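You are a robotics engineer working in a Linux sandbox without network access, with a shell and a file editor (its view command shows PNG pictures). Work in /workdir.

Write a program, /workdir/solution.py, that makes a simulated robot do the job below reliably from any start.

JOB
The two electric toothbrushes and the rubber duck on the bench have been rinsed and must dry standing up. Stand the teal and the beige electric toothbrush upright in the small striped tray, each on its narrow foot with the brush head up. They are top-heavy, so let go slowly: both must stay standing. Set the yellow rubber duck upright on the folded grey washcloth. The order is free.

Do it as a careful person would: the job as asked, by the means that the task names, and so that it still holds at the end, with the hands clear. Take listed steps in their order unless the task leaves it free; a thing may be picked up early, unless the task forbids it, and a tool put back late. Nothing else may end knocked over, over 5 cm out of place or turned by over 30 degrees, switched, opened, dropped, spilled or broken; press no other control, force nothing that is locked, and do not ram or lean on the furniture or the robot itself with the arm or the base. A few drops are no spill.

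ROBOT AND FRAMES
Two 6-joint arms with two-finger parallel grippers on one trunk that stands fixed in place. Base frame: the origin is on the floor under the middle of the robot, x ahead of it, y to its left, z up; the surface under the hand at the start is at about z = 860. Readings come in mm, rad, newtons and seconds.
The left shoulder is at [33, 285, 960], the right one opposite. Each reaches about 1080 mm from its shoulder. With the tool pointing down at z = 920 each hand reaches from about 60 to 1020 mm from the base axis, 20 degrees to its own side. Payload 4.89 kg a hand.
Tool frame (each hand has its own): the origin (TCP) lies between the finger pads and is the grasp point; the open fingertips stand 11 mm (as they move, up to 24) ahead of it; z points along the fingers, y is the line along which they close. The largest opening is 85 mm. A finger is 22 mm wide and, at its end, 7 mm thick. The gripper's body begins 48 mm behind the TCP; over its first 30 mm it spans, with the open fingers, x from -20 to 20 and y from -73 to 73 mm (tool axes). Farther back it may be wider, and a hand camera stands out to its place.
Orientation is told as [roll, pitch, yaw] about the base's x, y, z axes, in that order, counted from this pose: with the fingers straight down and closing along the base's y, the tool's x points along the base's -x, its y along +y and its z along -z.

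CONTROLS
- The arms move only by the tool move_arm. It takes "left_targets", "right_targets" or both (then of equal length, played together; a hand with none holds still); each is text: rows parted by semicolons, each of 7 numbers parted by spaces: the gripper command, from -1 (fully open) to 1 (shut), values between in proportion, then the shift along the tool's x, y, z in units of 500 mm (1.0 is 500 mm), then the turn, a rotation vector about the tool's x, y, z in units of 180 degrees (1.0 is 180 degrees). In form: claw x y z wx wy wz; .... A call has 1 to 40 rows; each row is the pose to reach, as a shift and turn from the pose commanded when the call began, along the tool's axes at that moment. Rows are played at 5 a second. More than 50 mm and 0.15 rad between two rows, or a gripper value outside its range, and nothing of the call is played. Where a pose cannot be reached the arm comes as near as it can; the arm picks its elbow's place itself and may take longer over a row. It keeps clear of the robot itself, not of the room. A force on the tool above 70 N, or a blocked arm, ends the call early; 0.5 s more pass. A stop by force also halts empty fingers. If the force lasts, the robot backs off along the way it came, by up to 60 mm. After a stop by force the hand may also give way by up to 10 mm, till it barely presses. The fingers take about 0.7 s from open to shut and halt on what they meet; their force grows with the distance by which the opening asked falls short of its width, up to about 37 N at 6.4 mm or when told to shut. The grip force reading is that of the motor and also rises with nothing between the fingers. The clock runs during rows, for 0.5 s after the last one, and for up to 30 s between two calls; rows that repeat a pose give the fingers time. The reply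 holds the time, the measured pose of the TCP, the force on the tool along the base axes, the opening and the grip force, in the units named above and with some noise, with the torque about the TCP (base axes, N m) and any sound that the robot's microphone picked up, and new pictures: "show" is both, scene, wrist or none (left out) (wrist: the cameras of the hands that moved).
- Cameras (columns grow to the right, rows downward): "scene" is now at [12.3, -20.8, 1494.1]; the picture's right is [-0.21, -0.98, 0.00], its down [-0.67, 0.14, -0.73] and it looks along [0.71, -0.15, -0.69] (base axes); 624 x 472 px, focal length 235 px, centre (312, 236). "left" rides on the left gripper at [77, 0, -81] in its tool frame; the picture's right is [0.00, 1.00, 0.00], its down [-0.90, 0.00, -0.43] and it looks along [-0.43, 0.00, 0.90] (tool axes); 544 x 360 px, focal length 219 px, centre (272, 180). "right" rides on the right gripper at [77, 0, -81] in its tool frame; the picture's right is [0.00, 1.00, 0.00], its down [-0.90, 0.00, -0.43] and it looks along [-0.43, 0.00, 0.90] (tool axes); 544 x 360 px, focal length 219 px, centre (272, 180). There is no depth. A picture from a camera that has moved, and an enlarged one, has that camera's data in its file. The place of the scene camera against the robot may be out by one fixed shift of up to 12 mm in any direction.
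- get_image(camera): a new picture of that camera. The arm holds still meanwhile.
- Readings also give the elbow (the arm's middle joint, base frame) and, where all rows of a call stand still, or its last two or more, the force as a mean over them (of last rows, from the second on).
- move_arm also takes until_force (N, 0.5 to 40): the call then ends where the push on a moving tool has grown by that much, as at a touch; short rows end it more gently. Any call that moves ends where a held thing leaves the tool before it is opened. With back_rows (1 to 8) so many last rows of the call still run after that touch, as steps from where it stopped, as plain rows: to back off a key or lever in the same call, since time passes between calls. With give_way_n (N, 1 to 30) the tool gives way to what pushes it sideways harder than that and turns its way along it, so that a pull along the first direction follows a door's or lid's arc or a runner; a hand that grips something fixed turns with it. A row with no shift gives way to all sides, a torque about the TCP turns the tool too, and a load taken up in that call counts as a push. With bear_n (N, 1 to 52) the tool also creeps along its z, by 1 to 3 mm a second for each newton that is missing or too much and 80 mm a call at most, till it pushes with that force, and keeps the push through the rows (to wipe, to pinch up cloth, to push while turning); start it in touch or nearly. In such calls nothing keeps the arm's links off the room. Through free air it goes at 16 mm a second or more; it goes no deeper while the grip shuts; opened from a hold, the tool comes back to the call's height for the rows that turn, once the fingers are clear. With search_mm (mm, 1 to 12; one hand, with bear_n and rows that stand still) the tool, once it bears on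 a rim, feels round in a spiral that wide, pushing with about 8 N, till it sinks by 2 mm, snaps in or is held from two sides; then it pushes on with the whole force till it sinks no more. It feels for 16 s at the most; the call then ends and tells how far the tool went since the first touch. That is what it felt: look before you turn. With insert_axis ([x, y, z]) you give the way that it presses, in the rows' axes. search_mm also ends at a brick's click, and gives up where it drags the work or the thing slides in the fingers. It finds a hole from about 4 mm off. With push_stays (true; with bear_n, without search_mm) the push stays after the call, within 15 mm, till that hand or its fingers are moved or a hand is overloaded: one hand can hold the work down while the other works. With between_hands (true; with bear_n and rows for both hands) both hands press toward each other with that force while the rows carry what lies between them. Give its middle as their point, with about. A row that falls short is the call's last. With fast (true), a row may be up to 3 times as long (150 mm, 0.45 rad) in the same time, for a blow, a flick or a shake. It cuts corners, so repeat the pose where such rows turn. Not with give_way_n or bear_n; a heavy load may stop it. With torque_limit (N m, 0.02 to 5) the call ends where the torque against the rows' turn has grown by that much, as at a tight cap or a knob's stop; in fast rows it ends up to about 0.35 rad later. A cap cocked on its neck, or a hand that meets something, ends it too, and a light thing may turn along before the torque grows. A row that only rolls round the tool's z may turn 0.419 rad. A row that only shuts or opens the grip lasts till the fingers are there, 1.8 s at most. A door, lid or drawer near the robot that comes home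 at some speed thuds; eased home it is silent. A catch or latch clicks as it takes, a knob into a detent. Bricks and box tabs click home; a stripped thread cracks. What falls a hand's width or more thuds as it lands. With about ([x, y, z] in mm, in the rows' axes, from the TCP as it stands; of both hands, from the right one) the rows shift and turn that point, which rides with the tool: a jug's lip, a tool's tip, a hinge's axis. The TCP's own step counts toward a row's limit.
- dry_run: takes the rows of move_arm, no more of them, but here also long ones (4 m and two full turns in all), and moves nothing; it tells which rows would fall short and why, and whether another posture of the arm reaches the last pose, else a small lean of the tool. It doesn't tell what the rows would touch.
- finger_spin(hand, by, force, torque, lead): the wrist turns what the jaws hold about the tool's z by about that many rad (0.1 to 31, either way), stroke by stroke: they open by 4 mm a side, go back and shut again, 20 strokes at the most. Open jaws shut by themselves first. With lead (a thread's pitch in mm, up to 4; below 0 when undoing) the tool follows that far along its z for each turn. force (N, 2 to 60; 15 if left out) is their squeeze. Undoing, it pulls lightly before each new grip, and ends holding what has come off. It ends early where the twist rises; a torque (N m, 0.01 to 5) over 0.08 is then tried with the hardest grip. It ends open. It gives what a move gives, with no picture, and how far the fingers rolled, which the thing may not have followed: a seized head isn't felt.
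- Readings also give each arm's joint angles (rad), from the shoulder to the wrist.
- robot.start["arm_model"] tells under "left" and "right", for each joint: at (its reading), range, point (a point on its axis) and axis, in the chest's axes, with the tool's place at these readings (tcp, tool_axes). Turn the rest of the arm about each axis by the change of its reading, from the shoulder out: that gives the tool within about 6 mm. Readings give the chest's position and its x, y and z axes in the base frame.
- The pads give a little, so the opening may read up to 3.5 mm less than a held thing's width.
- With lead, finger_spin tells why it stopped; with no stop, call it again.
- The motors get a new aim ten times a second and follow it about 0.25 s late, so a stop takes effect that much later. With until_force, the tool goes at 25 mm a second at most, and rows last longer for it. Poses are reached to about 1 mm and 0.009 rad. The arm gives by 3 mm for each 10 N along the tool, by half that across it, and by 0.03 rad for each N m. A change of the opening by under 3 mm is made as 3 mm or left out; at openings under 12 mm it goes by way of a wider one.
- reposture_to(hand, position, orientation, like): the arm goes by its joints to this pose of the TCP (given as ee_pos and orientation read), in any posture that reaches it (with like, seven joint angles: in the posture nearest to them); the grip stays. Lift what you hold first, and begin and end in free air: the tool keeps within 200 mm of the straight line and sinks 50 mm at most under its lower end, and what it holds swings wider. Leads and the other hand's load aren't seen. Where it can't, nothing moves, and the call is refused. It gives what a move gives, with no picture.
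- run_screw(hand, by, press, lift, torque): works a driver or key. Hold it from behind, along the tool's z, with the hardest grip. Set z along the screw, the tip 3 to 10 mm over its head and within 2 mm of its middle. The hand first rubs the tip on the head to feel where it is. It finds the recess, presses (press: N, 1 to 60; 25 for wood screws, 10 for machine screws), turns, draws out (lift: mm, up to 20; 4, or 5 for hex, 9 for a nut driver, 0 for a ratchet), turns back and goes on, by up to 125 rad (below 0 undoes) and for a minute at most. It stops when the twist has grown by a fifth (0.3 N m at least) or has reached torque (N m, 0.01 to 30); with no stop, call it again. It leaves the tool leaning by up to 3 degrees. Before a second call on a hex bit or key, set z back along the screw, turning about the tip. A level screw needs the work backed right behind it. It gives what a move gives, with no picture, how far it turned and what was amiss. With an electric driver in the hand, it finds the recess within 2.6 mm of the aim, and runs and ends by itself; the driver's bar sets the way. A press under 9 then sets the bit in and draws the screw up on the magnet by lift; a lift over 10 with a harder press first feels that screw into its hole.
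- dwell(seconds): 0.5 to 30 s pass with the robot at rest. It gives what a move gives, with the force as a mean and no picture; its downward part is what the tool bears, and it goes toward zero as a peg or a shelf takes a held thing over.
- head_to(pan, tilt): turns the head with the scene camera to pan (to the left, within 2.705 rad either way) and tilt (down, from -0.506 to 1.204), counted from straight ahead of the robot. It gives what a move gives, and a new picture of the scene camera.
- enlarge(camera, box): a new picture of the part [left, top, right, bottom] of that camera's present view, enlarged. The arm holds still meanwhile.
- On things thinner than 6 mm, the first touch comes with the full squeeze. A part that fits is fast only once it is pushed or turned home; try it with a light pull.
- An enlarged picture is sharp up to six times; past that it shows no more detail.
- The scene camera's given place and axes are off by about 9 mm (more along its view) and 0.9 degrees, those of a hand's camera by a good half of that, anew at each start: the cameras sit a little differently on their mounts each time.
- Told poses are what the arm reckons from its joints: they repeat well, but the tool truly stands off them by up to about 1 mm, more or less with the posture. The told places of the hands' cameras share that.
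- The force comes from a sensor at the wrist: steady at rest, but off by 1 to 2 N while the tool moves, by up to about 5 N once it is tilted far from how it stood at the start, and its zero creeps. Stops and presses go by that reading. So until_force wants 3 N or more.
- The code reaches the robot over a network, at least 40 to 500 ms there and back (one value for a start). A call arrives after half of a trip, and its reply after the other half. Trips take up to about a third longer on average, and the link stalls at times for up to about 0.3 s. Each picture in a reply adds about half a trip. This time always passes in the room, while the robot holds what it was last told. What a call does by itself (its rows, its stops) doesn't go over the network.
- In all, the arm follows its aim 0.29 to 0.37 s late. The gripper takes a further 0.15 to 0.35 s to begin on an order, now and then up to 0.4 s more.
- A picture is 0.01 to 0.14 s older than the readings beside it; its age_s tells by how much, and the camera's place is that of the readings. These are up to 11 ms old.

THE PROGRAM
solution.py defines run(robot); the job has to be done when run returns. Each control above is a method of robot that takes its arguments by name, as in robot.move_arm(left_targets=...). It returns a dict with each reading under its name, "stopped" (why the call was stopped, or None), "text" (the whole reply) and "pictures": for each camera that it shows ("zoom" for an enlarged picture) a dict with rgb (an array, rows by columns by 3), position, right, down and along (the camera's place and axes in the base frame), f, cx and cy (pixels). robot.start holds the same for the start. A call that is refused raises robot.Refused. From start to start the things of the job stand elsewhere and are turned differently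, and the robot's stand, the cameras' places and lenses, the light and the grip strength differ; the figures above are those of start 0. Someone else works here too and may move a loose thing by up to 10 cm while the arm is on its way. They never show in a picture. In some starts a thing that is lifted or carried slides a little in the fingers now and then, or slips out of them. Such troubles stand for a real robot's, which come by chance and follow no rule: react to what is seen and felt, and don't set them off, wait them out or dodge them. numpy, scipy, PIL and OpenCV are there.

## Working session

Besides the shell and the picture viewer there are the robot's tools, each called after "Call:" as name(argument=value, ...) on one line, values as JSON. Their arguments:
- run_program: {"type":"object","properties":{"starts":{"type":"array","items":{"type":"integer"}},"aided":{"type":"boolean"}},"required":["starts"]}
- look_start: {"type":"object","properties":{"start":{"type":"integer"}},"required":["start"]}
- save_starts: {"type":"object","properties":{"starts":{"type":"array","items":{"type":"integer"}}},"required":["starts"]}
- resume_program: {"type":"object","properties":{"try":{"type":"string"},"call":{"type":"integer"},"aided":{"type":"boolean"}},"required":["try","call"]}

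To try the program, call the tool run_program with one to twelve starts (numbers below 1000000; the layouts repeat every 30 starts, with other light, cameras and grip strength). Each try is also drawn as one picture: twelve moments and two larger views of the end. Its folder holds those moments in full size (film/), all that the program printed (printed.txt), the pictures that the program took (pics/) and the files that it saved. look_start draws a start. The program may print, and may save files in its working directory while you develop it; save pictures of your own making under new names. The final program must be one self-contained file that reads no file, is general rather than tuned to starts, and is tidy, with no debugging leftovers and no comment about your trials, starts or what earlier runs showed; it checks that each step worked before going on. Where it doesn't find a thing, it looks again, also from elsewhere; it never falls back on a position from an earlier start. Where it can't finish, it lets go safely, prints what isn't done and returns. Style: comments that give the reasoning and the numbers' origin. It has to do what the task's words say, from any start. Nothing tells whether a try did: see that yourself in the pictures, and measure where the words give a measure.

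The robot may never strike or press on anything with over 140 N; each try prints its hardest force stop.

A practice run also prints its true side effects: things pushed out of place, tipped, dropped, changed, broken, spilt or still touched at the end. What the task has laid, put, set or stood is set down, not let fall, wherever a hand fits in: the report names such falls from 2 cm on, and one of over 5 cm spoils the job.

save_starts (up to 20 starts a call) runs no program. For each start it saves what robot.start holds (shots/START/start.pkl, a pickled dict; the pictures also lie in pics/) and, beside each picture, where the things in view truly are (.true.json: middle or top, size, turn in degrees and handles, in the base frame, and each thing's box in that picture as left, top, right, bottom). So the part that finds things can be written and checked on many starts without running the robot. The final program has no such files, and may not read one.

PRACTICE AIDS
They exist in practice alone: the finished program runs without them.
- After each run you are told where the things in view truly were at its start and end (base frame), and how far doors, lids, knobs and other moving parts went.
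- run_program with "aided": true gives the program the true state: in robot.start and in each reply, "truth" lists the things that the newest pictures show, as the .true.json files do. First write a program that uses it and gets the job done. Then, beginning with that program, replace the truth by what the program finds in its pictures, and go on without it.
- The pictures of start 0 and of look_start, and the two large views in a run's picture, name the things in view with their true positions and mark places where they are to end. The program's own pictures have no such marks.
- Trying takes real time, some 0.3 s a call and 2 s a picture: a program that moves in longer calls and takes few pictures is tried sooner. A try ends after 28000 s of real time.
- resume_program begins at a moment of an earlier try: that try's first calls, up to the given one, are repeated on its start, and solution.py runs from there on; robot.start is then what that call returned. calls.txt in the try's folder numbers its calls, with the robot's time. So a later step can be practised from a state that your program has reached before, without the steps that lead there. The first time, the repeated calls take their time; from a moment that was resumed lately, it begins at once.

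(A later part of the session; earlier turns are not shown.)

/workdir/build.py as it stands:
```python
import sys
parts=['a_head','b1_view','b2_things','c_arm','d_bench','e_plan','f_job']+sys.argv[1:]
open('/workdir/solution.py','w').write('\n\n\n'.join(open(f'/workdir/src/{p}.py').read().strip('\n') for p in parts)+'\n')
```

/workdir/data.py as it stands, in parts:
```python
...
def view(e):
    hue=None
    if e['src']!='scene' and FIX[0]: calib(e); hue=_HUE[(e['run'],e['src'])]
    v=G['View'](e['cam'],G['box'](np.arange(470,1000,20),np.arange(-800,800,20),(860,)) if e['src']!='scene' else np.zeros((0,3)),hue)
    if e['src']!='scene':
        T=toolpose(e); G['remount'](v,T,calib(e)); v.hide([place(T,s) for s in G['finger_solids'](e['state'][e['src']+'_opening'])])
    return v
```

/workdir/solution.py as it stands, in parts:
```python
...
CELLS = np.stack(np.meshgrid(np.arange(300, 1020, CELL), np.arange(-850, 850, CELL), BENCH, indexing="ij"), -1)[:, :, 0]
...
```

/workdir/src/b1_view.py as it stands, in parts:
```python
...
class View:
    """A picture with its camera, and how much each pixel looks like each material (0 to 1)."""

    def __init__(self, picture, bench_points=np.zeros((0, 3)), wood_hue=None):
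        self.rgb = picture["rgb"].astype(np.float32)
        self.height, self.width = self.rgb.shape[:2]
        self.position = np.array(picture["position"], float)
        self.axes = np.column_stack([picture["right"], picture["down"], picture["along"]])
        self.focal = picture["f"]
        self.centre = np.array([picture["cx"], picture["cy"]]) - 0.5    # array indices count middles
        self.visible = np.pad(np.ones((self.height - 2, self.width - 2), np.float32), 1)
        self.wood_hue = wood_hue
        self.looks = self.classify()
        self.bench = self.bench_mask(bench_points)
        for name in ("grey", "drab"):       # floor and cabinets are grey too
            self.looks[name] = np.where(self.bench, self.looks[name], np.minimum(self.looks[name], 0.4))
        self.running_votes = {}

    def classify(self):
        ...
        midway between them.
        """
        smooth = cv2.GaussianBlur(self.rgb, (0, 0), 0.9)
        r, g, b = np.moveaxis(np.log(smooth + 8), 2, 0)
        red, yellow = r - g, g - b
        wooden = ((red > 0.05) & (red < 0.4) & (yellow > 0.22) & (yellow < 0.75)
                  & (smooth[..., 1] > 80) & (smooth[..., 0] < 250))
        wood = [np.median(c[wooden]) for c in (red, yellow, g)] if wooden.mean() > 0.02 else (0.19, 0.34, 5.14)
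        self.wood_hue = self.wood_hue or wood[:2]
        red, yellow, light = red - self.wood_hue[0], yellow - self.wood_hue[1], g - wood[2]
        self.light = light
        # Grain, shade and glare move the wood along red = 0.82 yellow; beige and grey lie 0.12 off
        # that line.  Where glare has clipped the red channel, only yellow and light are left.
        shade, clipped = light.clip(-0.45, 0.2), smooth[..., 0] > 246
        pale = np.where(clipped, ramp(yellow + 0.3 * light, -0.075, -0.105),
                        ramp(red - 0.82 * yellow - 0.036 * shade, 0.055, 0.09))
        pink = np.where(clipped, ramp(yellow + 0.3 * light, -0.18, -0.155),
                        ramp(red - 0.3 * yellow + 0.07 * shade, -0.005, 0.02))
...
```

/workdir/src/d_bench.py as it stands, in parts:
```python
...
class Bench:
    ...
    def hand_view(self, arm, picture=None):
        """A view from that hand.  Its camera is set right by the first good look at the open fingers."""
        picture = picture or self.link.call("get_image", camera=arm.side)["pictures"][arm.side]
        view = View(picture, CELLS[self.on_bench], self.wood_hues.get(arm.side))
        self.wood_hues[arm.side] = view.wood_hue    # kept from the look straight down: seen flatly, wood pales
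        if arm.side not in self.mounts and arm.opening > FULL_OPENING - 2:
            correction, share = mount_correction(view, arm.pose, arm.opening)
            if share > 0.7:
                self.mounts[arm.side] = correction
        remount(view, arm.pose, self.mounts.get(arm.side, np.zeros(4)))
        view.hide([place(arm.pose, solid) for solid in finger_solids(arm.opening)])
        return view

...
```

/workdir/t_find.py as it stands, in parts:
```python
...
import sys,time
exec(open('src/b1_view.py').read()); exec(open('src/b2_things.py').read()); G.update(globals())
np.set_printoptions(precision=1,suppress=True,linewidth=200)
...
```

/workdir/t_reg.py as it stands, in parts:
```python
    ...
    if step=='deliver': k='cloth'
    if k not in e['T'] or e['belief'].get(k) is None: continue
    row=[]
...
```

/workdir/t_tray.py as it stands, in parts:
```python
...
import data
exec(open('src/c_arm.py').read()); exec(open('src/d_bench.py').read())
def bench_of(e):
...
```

View /workdir/v/a.png

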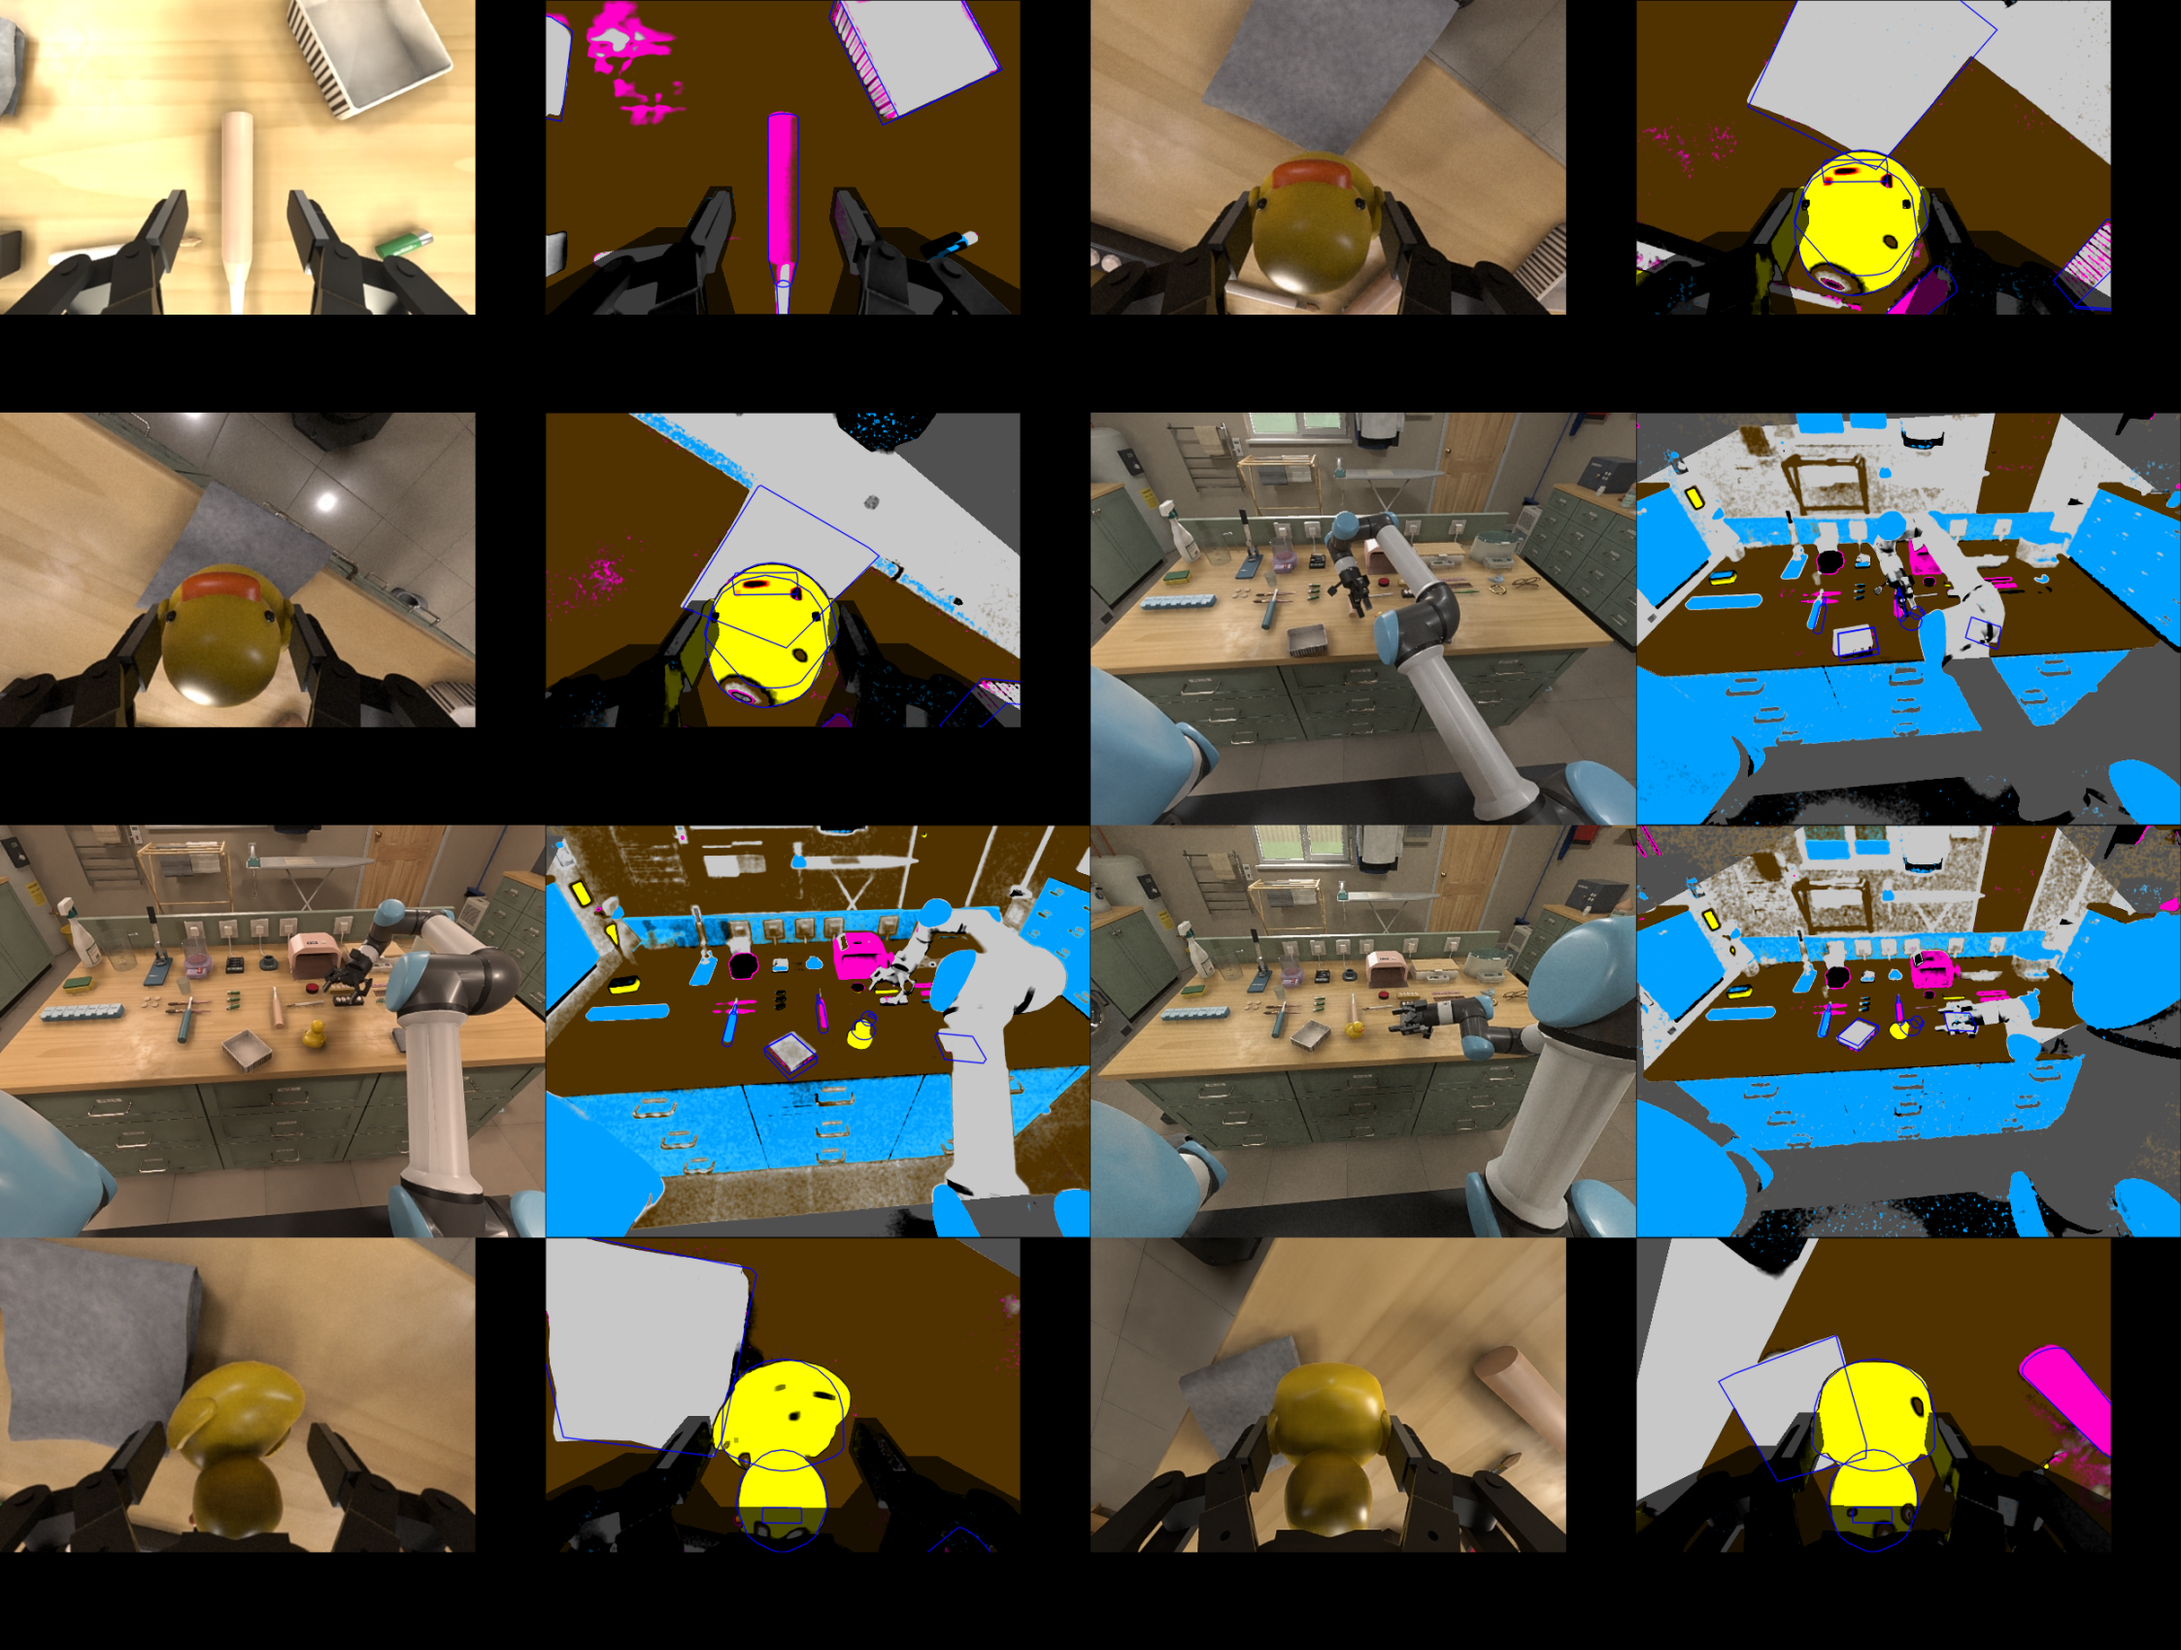

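```bash
cd /workdir && python3 - <<'E'
s=open('src/b1_view.py').read()
s=s.replace("wood_hue=None):","wood_hue=(0, 0)):")
s=s.replace("""        self.wood_hue = self.wood_hue or wood[:2]
""","""        # Seen flatly, the wood pales; then the hue that this camera saw from above is truer.
        self.wood_hue = max(self.wood_hue, wood[:2], key=itemgetter(1))
""")
open('src/b1_view.py','w').write(s)
d=open('src/d_bench.py').read()
d=d.replace('''        view = View(picture, CELLS[self.on_bench], self.wood_hues.get(arm.side))
        self.wood_hues[arm.side] = view.wood_hue    # kept from the look straight down: seen flatly, wood pales
''','''        view = View(picture, CELLS[self.on_bench], self.wood_hues.get(arm.side, (0, 0)))
        self.wood_hues.setdefault(arm.side, view.wood_hue)
''')
open('src/d_bench.py','w').write(d)
E
sed -i 's/    hue=None/    hue=(0,0)/; s/np.arange(470,1000,20)/np.arange(580,1000,20)/' data.py && sed -i "s/    if k not in e\['T'\] or/    if e['src']=='scene' or k not in e['T'] or/" t_reg.py && python3 t_reg.py
```

```text
runs/011_start12 31 duck:take [0.67, 7.35, 34.38, 0.63, 7.35, 34.38]
runs/011_start14 16 duck:deliver [0.0, 9.9, 1.38, 0.0, 9.9, 1.38]
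runs/011_start14 71 duck:deliver [0.03, 5.69, 6.38, 0.03, 5.69, 6.38]
runs/011_start14 238 duck:deliver [0.03, 5.5, 5.75, 0.03, 5.5, 5.75]
runs/011_start14 260 duck:deliver [0.06, 3.69, 2.0, 0.06, 3.94, 2.62]
runs/011_start14 282 duck:deliver [0.03, 4.57, 5.12, 0.03, 4.57, 5.12]
runs/015_start85 18 duck:deliver [0.53, 2.71, 1.38, 0.94, 4.63, 1.38]
('confirm', 'beige') 31 grade min [0.78 0.83] p5 [0.84 0.85] err mean [3.4  3.57] max [7.1  7.98] ang mean [0.68 0.68] max [1.86 1.86]
('confirm', 'duck') 31 grade min [0.89 0.86] p5 [0.92 0.92] err mean [1.17 1.14] max [3.45 3.45] ang mean [0.82 0.82] max [2.25 2.25]
('confirm', 'teal') 31 grade min [0.9 0.9] p5 [0.93 0.92] err mean [4.26 4.33] max [16.53 16.53] ang mean [0.65 0.65] max [1.66 1.66]
('deliver', 'cloth') 68 grade min [0. 0.] p5 [0.04 0.04] err mean [4.05 4.09] max [9.9 9.9] ang mean [1.36 1.4 ] max [6.38 6.38]
('measure', 'beige') 56 grade min [1. 1.] p5 [1. 1.] err mean [1.72 1.71] max [4.92 4.25] ang mean [1.21 1.3 ] max [4.45 4.39]
('measure', 'teal') 56 grade min [1. 1.] p5 [1. 1.] err mean [1.39 1.39] max [3.92 3.97] ang mean [2.07 2.04] max [49.42 49.41]
('take', 'beige') 176 grade min [0.72 0.74] p5 [0.93 0.93] err mean [2.11 2.17] max [15.16 14.73] ang mean [1.01 1.01] max [6.59 6.59]
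('take', 'duck') 110 grade min [0.67 0.63] p5 [0.81 0.81] err mean [1.31 1.31] max [9.05 9.05] ang mean [1.68 1.7 ] max [36.88 36.88]
('take', 'teal') 95 grade min [0.86 0.85] p5 [0.95 0.95] err mean [1.59 1.6 ] max [8.62 8.62] ang mean [0.58 0.58] max [6.32 6.32]
```

```bash
cd /workdir && python3 build.py y_dev
```

```text
(no output)
```

Call:
run_program(starts=[63,68,61,62,64,65,66,67,70,71], aided=true)

```text
start 63: the program ran to its end; ended at 139 s after 86 calls; force stops 0; side effects: none; picture: runs/016_start63/film.png
truly, at the start (base frame, mm): electric toothbrush middle [704.0, -30.0, 877.0], turned 90.0 degrees; trinket tray top [554.0, 97.0, 864.0], turned 24.0 degrees; electric toothbrush middle [661.0, 285.0, 877.0], turned 90.0 degrees; rubber duck middle [641.0, -181.0, 898.0], turned 84.0 degrees; folded washcloth middle [567.0, -310.0, 870.0], turned -99.0 degrees; press-on nail stand middle [755.0, -300.0, 872.0], turned 90.0 degrees; striped tray middle [554.0, 97.0, 875.0], turned 24.0 degrees; press-on nail stand middle [835.0, -300.0, 872.0], turned 90.0 degrees; gel brush middle [755.0, -137.0, 865.0], turned 96.0 degrees; makeup brush middle [745.0, 292.0, 866.0], turned 88.0 degrees; toothbrush head middle [772.0, 285.0, 880.0], turned 90.0 degrees; rechargeable battery middle [755.0, 131.0, 867.0], turned 110.0 degrees; toothbrush middle [755.0, -500.0, 868.0], turned 92.0 degrees; gel polish pot middle [845.0, -180.0, 869.0], turned 90.0 degrees; makeup brush middle [795.0, 292.0, 866.0], turned 93.0 degrees; rechargeable battery middle [800.0, 131.0, 867.0], turned 100.0 degrees
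truly, at the end (base frame, mm): electric toothbrush middle [532.0, 66.0, 939.0], turned 129.0 degrees; trinket tray top [554.0, 97.0, 864.0], turned 24.0 degrees; electric toothbrush middle [577.0, 130.0, 939.0], turned 50.0 degrees; rubber duck middle [564.0, -309.0, 919.0], turned 84.0 degrees; folded washcloth middle [567.0, -310.0, 870.0], turned -99.0 degrees
truly, parts that move: nail lamp key slides from 0 (shut) to 2 (open) mm: -0 at the start, -0 to -0 on the way, -0 at the end; nails drawer slides from 0 (shut) to 285 (open) mm: 0 at the start, 0 to 0 on the way, 0 at the end; toothbrush power key slides from 0 (shut) to 2 (open) mm: 0.2 at the start, -0 to 0.2 on the way, -0 at the end; dental drawer slides from 0 (shut) to 285 (open) mm: 0 at the start, 0 to 0 on the way, 0 at the end; sunday lid turns from 0 (shut) to 120 (open) degrees: -0 at the start, -0 to -0 on the way, -0 at the end; saturday lid turns from 0 (shut) to 120 (open) degrees: -0 at the start, -0 to -0 on the way, -0 at the end; friday lid turns from 0 (shut) to 120 (open) degrees: -0 at the start, -0 to -0 on the way, -0 at the end; thursday lid turns from 0 (shut) to 120 (open) degrees: -0 at the start, -0 to -0 on the way, -0 at the end

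start 68: the program ran to its end; ended at 239 s after 153 calls; force stops 0; side effects: none; picture: runs/016_start68/film.png
truly, at the start (base frame, mm): electric toothbrush middle [804.0, 20.0, 877.0], turned 90.0 degrees; trinket tray top [622.0, 182.0, 864.0], turned -159.0 degrees; electric toothbrush middle [761.0, 335.0, 877.0], turned 90.0 degrees; rubber duck middle [632.0, 9.0, 898.0], turned -53.0 degrees; folded washcloth middle [614.0, -138.0, 870.0], turned -37.0 degrees; makeup brush middle [845.0, 341.0, 866.0], turned 88.0 degrees; sunday lid middle [849.0, 597.0, 888.0], turned to -0.0 degrees (shut 0.0, open 120.0); toothbrush head middle [872.0, 335.0, 880.0], turned 90.0 degrees; striped tray middle [622.0, 182.0, 875.0], turned -159.0 degrees; fizzy tablet middle [895.0, 470.0, 863.0], turned 90.0 degrees; saturday lid middle [849.0, 635.0, 888.0], turned to -0.0 degrees (shut 0.0, open 120.0); fizzy tablet middle [895.0, 510.0, 863.0], turned 90.0 degrees; makeup brush middle [895.0, 341.0, 866.0], turned 93.0 degrees; friday lid middle [849.0, 672.0, 888.0], turned to -0.0 degrees (shut 0.0, open 120.0); fizzy tablet middle [935.0, 470.0, 863.0], turned 90.0 degrees; fizzy tablet middle [935.0, 510.0, 863.0], turned 90.0 degrees
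truly, at the end (base frame, mm): electric toothbrush middle [583.0, 166.0, 939.0], turned 65.0 degrees; trinket tray top [610.0, 195.0, 864.0], turned -163.0 degrees; electric toothbrush middle [637.0, 225.0, 939.0], turned 55.0 degrees; rubber duck middle [608.0, -139.0, 919.0], turned -53.0 degrees; folded washcloth middle [614.0, -138.0, 870.0], turned -37.0 degrees
truly, parts that move: sunday lid turns from 0 (shut) to 120 (open) degrees: -0 at the start, -0 to -0 on the way, -0 at the end; saturday lid turns from 0 (shut) to 120 (open) degrees: -0 at the start, -0 to -0 on the way, -0 at the end; friday lid turns from 0 (shut) to 120 (open) degrees: -0 at the start, -0 to -0 on the way, -0 at the end; nails drawer slides from 0 (shut) to 285 (open) mm: 0 at the start, 0 to 0 on the way, 0 at the end; thursday lid turns from 0 (shut) to 120 (open) degrees: -0 at the start, -0 to -0 on the way, -0 at the end; wednesday lid turns from 0 (shut) to 120 (open) degrees: -0 at the start, -0 to -0 on the way, -0 at the end; tuesday lid turns from 0 (shut) to 120 (open) degrees: -0 at the start, -0 to -0 on the way, -0 at the end; toothbrush power key slides from 0 (shut) to 2 (open) mm: -0 at the start, -0 to -0 on the way, -0 at the end
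Setback: stopped in row 3 (left hand): the held thing left the tool.
Setback: stopped in row 4 (left hand): the held thing left the tool.
Setback: stopped in row 3 (left hand): the held thing left the tool.
Setback: stopped in row 13 (left hand): the held thing left the tool.

start 61: the program ran to its end; ended at 177 s after 120 calls; force stops 0; side effects: none; picture: runs/016_start61/film.png
truly, at the start (base frame, mm): electric toothbrush middle [754.0, -30.0, 877.0], turned 90.0 degrees; trinket tray top [618.0, 140.0, 864.0], turned -72.0 degrees; electric toothbrush middle [711.0, 285.0, 877.0], turned 90.0 degrees; rubber duck middle [551.0, -27.0, 898.0], turned 152.0 degrees; folded washcloth middle [588.0, -289.0, 870.0], turned -108.0 degrees; gel brush middle [805.0, -138.0, 865.0], turned 96.0 degrees; striped tray middle [618.0, 140.0, 875.0], turned -72.0 degrees; press-on nail stand middle [805.0, -300.0, 872.0], turned 90.0 degrees; toothbrush head middle [866.0, -30.0, 880.0], turned 90.0 degrees; gel polish pot middle [895.0, -180.0, 869.0], turned 90.0 degrees; press-on nail stand middle [885.0, -300.0, 872.0], turned 90.0 degrees; rechargeable battery middle [805.0, 130.0, 867.0], turned 110.0 degrees; makeup brush middle [795.0, 291.0, 866.0], turned 88.0 degrees; toothbrush head middle [822.0, 285.0, 880.0], turned 90.0 degrees; nails drawer middle [642.0, -50.0, 667.0], slid to 0.0 (shut 0.0, open 285.0)
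truly, at the end (base frame, mm): electric toothbrush middle [609.0, 102.0, 939.0], turned 126.0 degrees; trinket tray top [618.0, 140.0, 864.0], turned -72.0 degrees; electric toothbrush middle [627.0, 178.0, 939.0], turned 50.0 degrees; rubber duck middle [585.0, -285.0, 919.0], turned 156.0 degrees; folded washcloth middle [588.0, -289.0, 870.0], turned -108.0 degrees
truly, parts that move: nails drawer slides from 0 (shut) to 285 (open) mm: 0 at the start, 0 to 0 on the way, 0 at the end; toothbrush power key slides from 0 (shut) to 2 (open) mm: 0.2 at the start, -0 to 0.2 on the way, -0 at the end; dental drawer slides from 0 (shut) to 285 (open) mm: 0 at the start, 0 to 0 on the way, 0 at the end; nail lamp key slides from 0 (shut) to 2 (open) mm: -0 at the start, -0 to -0 on the way, -0 at the end; sunday lid turns from 0 (shut) to 120 (open) degrees: -0 at the start, -0 to -0 on the way, -0 at the end; saturday lid turns from 0 (shut) to 120 (open) degrees: -0 at the start, -0 to -0 on the way, -0 at the end; friday lid turns from 0 (shut) to 120 (open) degrees: -0 at the start, -0 to -0 on the way, -0 at the end; thursday lid turns from 0 (shut) to 120 (open) degrees: -0 at the start, -0 to -0 on the way, -0 at the end
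Setback: the rubber duck is not where it was.

start 62: the program ran to its end; ended at 323 s after 195 calls; force stops 0; side effects: none; picture: runs/016_start62/film.png
truly, at the start (base frame, mm): electric toothbrush middle [754.0, -30.0, 877.0], turned 90.0 degrees; trinket tray top [613.0, 122.0, 864.0], turned 92.0 degrees; electric toothbrush middle [711.0, 285.0, 877.0], turned 90.0 degrees; rubber duck middle [582.0, -156.0, 898.0], turned -83.0 degrees; folded washcloth middle [576.0, -439.0, 870.0], turned 20.0 degrees; striped tray middle [613.0, 122.0, 875.0], turned 92.0 degrees; press-on nail stand middle [805.0, -300.0, 872.0], turned 90.0 degrees; makeup brush middle [795.0, 291.0, 866.0], turned 88.0 degrees; rechargeable battery middle [805.0, 130.0, 867.0], turned 110.0 degrees; gel brush middle [805.0, -138.0, 865.0], turned 96.0 degrees; toothbrush head middle [822.0, 285.0, 880.0], turned 90.0 degrees; rechargeable battery middle [850.0, 130.0, 867.0], turned 100.0 degrees; makeup brush middle [845.0, 291.0, 866.0], turned 93.0 degrees; press-on nail stand middle [885.0, -300.0, 872.0], turned 90.0 degrees; gel polish pot middle [895.0, -180.0, 869.0], turned 90.0 degrees; toothbrush middle [805.0, -500.0, 868.0], turned 92.0 degrees
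truly, at the end (base frame, mm): electric toothbrush middle [631.0, 84.0, 939.0], turned 66.0 degrees; trinket tray top [613.0, 117.0, 864.0], turned 88.0 degrees; electric toothbrush middle [594.0, 152.0, 939.0], turned -14.0 degrees; rubber duck middle [576.0, -437.0, 919.0], turned -77.0 degrees; folded washcloth middle [576.0, -439.0, 870.0], turned 20.0 degrees
truly, parts that move: nails drawer slides from 0 (shut) to 285 (open) mm: 0 at the start, 0 to 0 on the way, 0 at the end; dental drawer slides from 0 (shut) to 285 (open) mm: 0 at the start, 0 to 0 on the way, 0 at the end; uv start key slides from 0 (shut) to 2 (open) mm: -0 at the start, -0 to -0 on the way, -0 at the end; nail lamp key slides from 0 (shut) to 2 (open) mm: -0 at the start, -0 to -0 on the way, -0 at the end; toothbrush power key slides from 0 (shut) to 2 (open) mm: -0 at the start, -0 to -0 on the way, -0 at the end; sunday lid turns from 0 (shut) to 120 (open) degrees: -0 at the start, -0 to -0 on the way, -0 at the end; saturday lid turns from 0 (shut) to 120 (open) degrees: -0 at the start, -0 to -0 on the way, -0 at the end; friday lid turns from 0 (shut) to 120 (open) degrees: -0 at the start, -0 to -0 on the way, -0 at the end
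Setback: the rubber duck is not where it was.
Setback: stopped in row 3 (left hand): the held thing left the tool.
Setback: stopped in row 12 (left hand): the held thing left the tool.
Setback: stopped in row 9 (left hand): the held thing left the tool.

start 64: the program ran to its end; ended at 194 s after 121 calls; force stops 0; side effects: none; picture: runs/016_start64/film.png
truly, at the start (base frame, mm): electric toothbrush middle [754.0, -80.0, 877.0], turned 90.0 degrees; trinket tray top [608.0, 20.0, 864.0], turned -85.0 degrees; electric toothbrush middle [711.0, 235.0, 877.0], turned 90.0 degrees; rubber duck middle [573.0, -128.0, 898.0], turned -20.0 degrees; folded washcloth middle [664.0, -416.0, 870.0], turned -106.0 degrees; striped tray middle [608.0, 20.0, 875.0], turned -85.0 degrees; makeup brush middle [795.0, 241.0, 866.0], turned 88.0 degrees; toothbrush head middle [822.0, 235.0, 880.0], turned 90.0 degrees; gel brush middle [805.0, -188.0, 865.0], turned 96.0 degrees; press-on nail stand middle [805.0, -350.0, 872.0], turned 90.0 degrees; rechargeable battery middle [805.0, 80.0, 867.0], turned 110.0 degrees; makeup brush middle [845.0, 241.0, 866.0], turned 93.0 degrees; rechargeable battery middle [850.0, 80.0, 867.0], turned 100.0 degrees; fizzy tablet middle [845.0, 370.0, 863.0], turned 90.0 degrees; gel polish pot middle [895.0, -230.0, 869.0], turned 90.0 degrees; press-on nail stand middle [885.0, -350.0, 872.0], turned 90.0 degrees
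truly, at the end (base frame, mm): electric toothbrush middle [591.0, -16.0, 939.0], turned 128.0 degrees; trinket tray top [608.0, 20.0, 864.0], turned -85.0 degrees; electric toothbrush middle [625.0, 56.0, 939.0], turned 49.0 degrees; rubber duck middle [662.0, -414.0, 919.0], turned -20.0 degrees; folded washcloth middle [664.0, -416.0, 870.0], turned -106.0 degrees
truly, parts that move: nails drawer slides from 0 (shut) to 285 (open) mm: 0 at the start, 0 to 0 on the way, 0 at the end; nail lamp key slides from 0 (shut) to 2 (open) mm: -0 at the start, -0 to -0 on the way, -0 at the end; uv start key slides from 0 (shut) to 2 (open) mm: -0 at the start, -0 to -0 on the way, -0 at the end; dental drawer slides from 0 (shut) to 285 (open) mm: 0 at the start, 0 to 0 on the way, 0 at the end; toothbrush power key slides from 0 (shut) to 2 (open) mm: 0.2 at the start, -0 to 0.2 on the way, -0 at the end; sunday lid turns from 0 (shut) to 120 (open) degrees: -0 at the start, -0 to -0 on the way, -0 at the end; saturday lid turns from 0 (shut) to 120 (open) degrees: -0 at the start, -0 to -0 on the way, -0 at the end; friday lid turns from 0 (shut) to 120 (open) degrees: -0 at the start, -0 to -0 on the way, -0 at the end
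Setback: stopped in row 3 (right hand): the held thing left the tool.

start 65: the program ran to its end; ended at 183 s after 105 calls; force stops 0; side effects: none; picture: runs/016_start65/film.png
truly, at the start (base frame, mm): electric toothbrush middle [754.0, -30.0, 877.0], turned 90.0 degrees; trinket tray top [585.0, 87.0, 864.0], turned 166.0 degrees; electric toothbrush middle [711.0, 285.0, 877.0], turned 90.0 degrees; rubber duck middle [557.0, -127.0, 898.0], turned 162.0 degrees; folded washcloth middle [558.0, -398.0, 870.0], turned -141.0 degrees; press-on nail stand middle [805.0, -300.0, 872.0], turned 90.0 degrees; striped tray middle [585.0, 87.0, 875.0], turned 166.0 degrees; toothbrush middle [805.0, -500.0, 868.0], turned 92.0 degrees; press-on nail stand middle [885.0, -300.0, 872.0], turned 90.0 degrees; gel brush middle [805.0, -138.0, 865.0], turned 96.0 degrees; comb middle [860.0, -500.0, 862.0], turned 92.0 degrees; gel polish pot middle [895.0, -180.0, 869.0], turned 90.0 degrees; makeup brush middle [795.0, 291.0, 866.0], turned 88.0 degrees; emery board middle [910.0, -500.0, 862.0], turned 92.0 degrees; rechargeable battery middle [805.0, 130.0, 867.0], turned 110.0 degrees; toothbrush head middle [822.0, 285.0, 880.0], turned 90.0 degrees
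truly, at the end (base frame, mm): electric toothbrush middle [614.0, 61.0, 939.0], turned 129.0 degrees; trinket tray top [585.0, 87.0, 864.0], turned 166.0 degrees; electric toothbrush middle [557.0, 116.0, 939.0], turned 51.0 degrees; rubber duck middle [557.0, -395.0, 919.0], turned 162.0 degrees; folded washcloth middle [558.0, -398.0, 870.0], turned -141.0 degrees
truly, parts that move: nails drawer slides from 0 (shut) to 285 (open) mm: 0 at the start, 0 to 0 on the way, 0 at the end; dental drawer slides from 0 (shut) to 285 (open) mm: 0 at the start, 0 to 0 on the way, 0 at the end; nail lamp key slides from 0 (shut) to 2 (open) mm: -0 at the start, -0 to -0 on the way, -0 at the end; toothbrush power key slides from 0 (shut) to 2 (open) mm: 0.2 at the start, -0 to 0.2 on the way, -0 at the end; sunday lid turns from 0 (shut) to 120 (open) degrees: -0 at the start, -0 to -0 on the way, -0 at the end; saturday lid turns from 0 (shut) to 120 (open) degrees: -0 at the start, -0 to -0 on the way, -0 at the end; friday lid turns from 0 (shut) to 120 (open) degrees: -0 at the start, -0 to -0 on the way, -0 at the end; thursday lid turns from 0 (shut) to 120 (open) degrees: -0 at the start, -0 to -0 on the way, -0 at the end

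start 66: the program ran to its end; ended at 180 s after 105 calls; force stops 0; side effects: none; picture: runs/016_start66/film.png
truly, at the start (base frame, mm): electric toothbrush middle [804.0, -80.0, 877.0], turned 90.0 degrees; trinket tray top [613.0, -43.0, 864.0], turned -90.0 degrees; electric toothbrush middle [761.0, 235.0, 877.0], turned 90.0 degrees; rubber duck middle [646.0, -232.0, 898.0], turned 82.0 degrees; folded washcloth middle [733.0, -437.0, 870.0], turned 82.0 degrees; striped tray middle [613.0, -43.0, 875.0], turned -90.0 degrees; makeup brush middle [845.0, 241.0, 866.0], turned 88.0 degrees; toothbrush head middle [872.0, 235.0, 880.0], turned 90.0 degrees; press-on nail stand middle [855.0, -350.0, 872.0], turned 90.0 degrees; rechargeable battery middle [855.0, 80.0, 867.0], turned 110.0 degrees
truly, at the end (base frame, mm): electric toothbrush middle [635.0, -75.0, 939.0], turned 130.0 degrees; trinket tray top [613.0, -43.0, 864.0], turned -90.0 degrees; electric toothbrush middle [592.0, -9.0, 939.0], turned 50.0 degrees; rubber duck middle [735.0, -440.0, 919.0], turned 82.0 degrees; folded washcloth middle [733.0, -437.0, 870.0], turned 82.0 degrees
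truly, parts that move: nails drawer slides from 0 (shut) to 285 (open) mm: 0 at the start, 0 to 0 on the way, 0 at the end; nail lamp key slides from 0 (shut) to 2 (open) mm: -0 at the start, -0 to -0 on the way, -0 at the end; dental drawer slides from 0 (shut) to 285 (open) mm: 0 at the start, 0 to 0 on the way, 0 at the end; uv start key slides from 0 (shut) to 2 (open) mm: -0 at the start, -0 to -0 on the way, -0 at the end; toothbrush power key slides from 0 (shut) to 2 (open) mm: 0.1 at the start, -0 to 0.1 on the way, -0 at the end; sunday lid turns from 0 (shut) to 120 (open) degrees: -0 at the start, -0 to -0 on the way, -0 at the end; saturday lid turns from 0 (shut) to 120 (open) degrees: -0 at the start, -0 to -0 on the way, -0 at the end; friday lid turns from 0 (shut) to 120 (open) degrees: -0 at the start, -0 to -0 on the way, -0 at the end

start 67: the program ran to its end; ended at 175 s after 98 calls; force stops 0; side effects: none; picture: runs/016_start67/film.png
truly, at the start (base frame, mm): electric toothbrush middle [704.0, 20.0, 877.0], turned 90.0 degrees; trinket tray top [588.0, 172.0, 864.0], turned 123.0 degrees; electric toothbrush middle [661.0, 335.0, 877.0], turned 90.0 degrees; rubber duck middle [549.0, -73.0, 898.0], turned -52.0 degrees; folded washcloth middle [622.0, -442.0, 870.0], turned 47.0 degrees; striped tray middle [588.0, 172.0, 875.0], turned 123.0 degrees; press-on nail stand middle [755.0, -250.0, 872.0], turned 90.0 degrees; gel brush middle [755.0, -88.0, 865.0], turned 96.0 degrees; rechargeable battery middle [755.0, 180.0, 867.0], turned 110.0 degrees; makeup brush middle [745.0, 341.0, 866.0], turned 88.0 degrees; toothbrush head middle [772.0, 335.0, 880.0], turned 90.0 degrees; rechargeable battery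 middle [800.0, 180.0, 867.0], turned 100.0 degrees; press-on nail stand middle [835.0, -250.0, 872.0], turned 90.0 degrees; gel polish pot middle [845.0, -130.0, 869.0], turned 90.0 degrees; makeup brush middle [795.0, 341.0, 866.0], turned 93.0 degrees; toothbrush head middle [816.0, 20.0, 880.0], turned 90.0 degrees
truly, at the end (base frame, mm): electric toothbrush middle [590.0, 130.0, 939.0], turned 30.0 degrees; trinket tray top [588.0, 172.0, 864.0], turned 123.0 degrees; electric toothbrush middle [585.0, 210.0, 939.0], turned 51.0 degrees; rubber duck middle [624.0, -444.0, 919.0], turned -47.0 degrees; folded washcloth middle [622.0, -442.0, 870.0], turned 47.0 degrees; toothbrush head middle [586.0, 209.0, 1050.0], turned 51.0 degrees
truly, parts that move: nails drawer slides from 0 (shut) to 285 (open) mm: 0 at the start, 0 to 0 on the way, 0 at the end; uv start key slides from 0 (shut) to 2 (open) mm: -0 at the start, -0 to -0 on the way, -0 at the end; dental drawer slides from 0 (shut) to 285 (open) mm: 0 at the start, 0 to 0 on the way, 0 at the end; brush washer switch turns from -8 (shut) to 8 (open) degrees: -8 at the start, -8 to -8 on the way, -8 at the end; sunday lid turns from 0 (shut) to 120 (open) degrees: -0 at the start, -0 to -0 on the way, -0 at the end; saturday lid turns from 0 (shut) to 120 (open) degrees: -0 at the start, -0 to -0 on the way, -0 at the end; friday lid turns from 0 (shut) to 120 (open) degrees: -0 at the start, -0 to -0 on the way, -0 at the end; thursday lid turns from 0 (shut) to 120 (open) degrees: -0 at the start, -0 to -0 on the way, -0 at the end
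Setback: the rubber duck is not where it was.

start 70: the program ran to its end; ended at 178 s after 105 calls; force stops 0; side effects: none; picture: runs/016_start70/film.png
truly, at the start (base frame, mm): electric toothbrush middle [754.0, 20.0, 877.0], turned 90.0 degrees; trinket tray top [687.0, 189.0, 864.0], turned 136.0 degrees; electric toothbrush middle [711.0, 335.0, 877.0], turned 90.0 degrees; rubber duck middle [549.0, -60.0, 898.0], turned -88.0 degrees; folded washcloth middle [576.0, -250.0, 870.0], turned 37.0 degrees; press-on nail stand middle [805.0, -250.0, 872.0], turned 90.0 degrees; gel brush middle [805.0, -88.0, 865.0], turned 96.0 degrees; striped tray middle [687.0, 189.0, 875.0], turned 136.0 degrees; press-on nail stand middle [885.0, -250.0, 872.0], turned 90.0 degrees; gel polish pot middle [895.0, -130.0, 869.0], turned 90.0 degrees; toothbrush middle [805.0, -450.0, 868.0], turned 92.0 degrees; makeup brush middle [795.0, 341.0, 866.0], turned 88.0 degrees; comb middle [860.0, -450.0, 862.0], turned 92.0 degrees
truly, at the end (base frame, mm): electric toothbrush middle [698.0, 151.0, 939.0], turned 50.0 degrees; trinket tray top [687.0, 189.0, 864.0], turned 136.0 degrees; electric toothbrush middle [676.0, 226.0, 939.0], turned 57.0 degrees; rubber duck middle [577.0, -251.0, 919.0], turned -89.0 degrees; folded washcloth middle [576.0, -250.0, 870.0], turned 36.0 degrees
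truly, parts that move: nails drawer slides from 0 (shut) to 285 (open) mm: 0 at the start, 0 to 0 on the way, 0 at the end; dental drawer slides from 0 (shut) to 285 (open) mm: 0 at the start, 0 to 0 on the way, 0 at the end; sunday lid turns from 0 (shut) to 120 (open) degrees: -0 at the start, -0 to -0 on the way, -0 at the end; saturday lid turns from 0 (shut) to 120 (open) degrees: -0 at the start, -0 to -0 on the way, -0 at the end; friday lid turns from 0 (shut) to 120 (open) degrees: -0 at the start, -0 to -0 on the way, -0 at the end; thursday lid turns from 0 (shut) to 120 (open) degrees: -0 at the start, -0 to -0 on the way, -0 at the end; wednesday lid turns from 0 (shut) to 120 (open) degrees: -0 at the start, -0 to -0 on the way, -0 at the end; tuesday lid turns from 0 (shut) to 120 (open) degrees: -0 at the start, -0 to -0 on the way, -0 at the end

start 71: the program ran to its end; ended at 220 s after 153 calls; force stops 0; side effects: none; picture: runs/016_start71/film.png
truly, at the start (base frame, mm): electric toothbrush middle [754.0, -30.0, 877.0], turned 90.0 degrees; trinket tray top [578.0, 20.0, 864.0], turned -96.0 degrees; electric toothbrush middle [711.0, 285.0, 877.0], turned 90.0 degrees; rubber duck middle [584.0, -155.0, 898.0], turned -167.0 degrees; folded washcloth middle [614.0, -348.0, 870.0], turned 68.0 degrees; striped tray middle [578.0, 20.0, 875.0], turned -96.0 degrees; press-on nail stand middle [805.0, -300.0, 872.0], turned 90.0 degrees; rechargeable battery middle [805.0, 130.0, 867.0], turned 110.0 degrees; makeup brush middle [795.0, 291.0, 866.0], turned 88.0 degrees; toothbrush head middle [822.0, 285.0, 880.0], turned 90.0 degrees; gel brush middle [805.0, -138.0, 865.0], turned 96.0 degrees; toothbrush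 middle [805.0, -500.0, 868.0], turned 92.0 degrees; rechargeable battery middle [850.0, 130.0, 867.0], turned 100.0 degrees; makeup brush middle [845.0, 291.0, 866.0], turned 93.0 degrees; press-on nail stand middle [885.0, -300.0, 872.0], turned 90.0 degrees; gel polish pot middle [895.0, -180.0, 869.0], turned 90.0 degrees
truly, at the end (base frame, mm): electric toothbrush middle [596.0, -14.0, 939.0], turned 135.0 degrees; trinket tray top [578.0, 20.0, 864.0], turned -96.0 degrees; electric toothbrush middle [562.0, 57.0, 939.0], turned 50.0 degrees; rubber duck middle [617.0, -352.0, 919.0], turned -101.0 degrees; folded washcloth middle [614.0, -348.0, 870.0], turned 68.0 degrees
truly, parts that move: nails drawer slides from 0 (shut) to 285 (open) mm: 0 at the start, 0 to 0 on the way, 0 at the end; dental drawer slides from 0 (shut) to 285 (open) mm: 0 at the start, 0 to 0 on the way, 0 at the end; nail lamp key slides from 0 (shut) to 2 (open) mm: -0 at the start, -0 to -0 on the way, -0 at the end; toothbrush power key slides from 0 (shut) to 2 (open) mm: 0.2 at the start, -0 to 0.2 on the way, -0 at the end; sunday lid turns from 0 (shut) to 120 (open) degrees: -0 at the start, -0 to -0 on the way, -0 at the end; saturday lid turns from 0 (shut) to 120 (open) degrees: -0 at the start, -0 to -0 on the way, -0 at the end; friday lid turns from 0 (shut) to 120 (open) degrees: -0 at the start, -0 to -0 on the way, -0 at the end; thursday lid turns from 0 (shut) to 120 (open) degrees: -0 at the start, -0 to -0 on the way, -0 at the end
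Setback: the rubber duck is not where it was.
Setback: stopped in row 5 (right hand): the held thing left the tool.
Setback: stopped in row 12 (right hand): the held thing left the tool.
```

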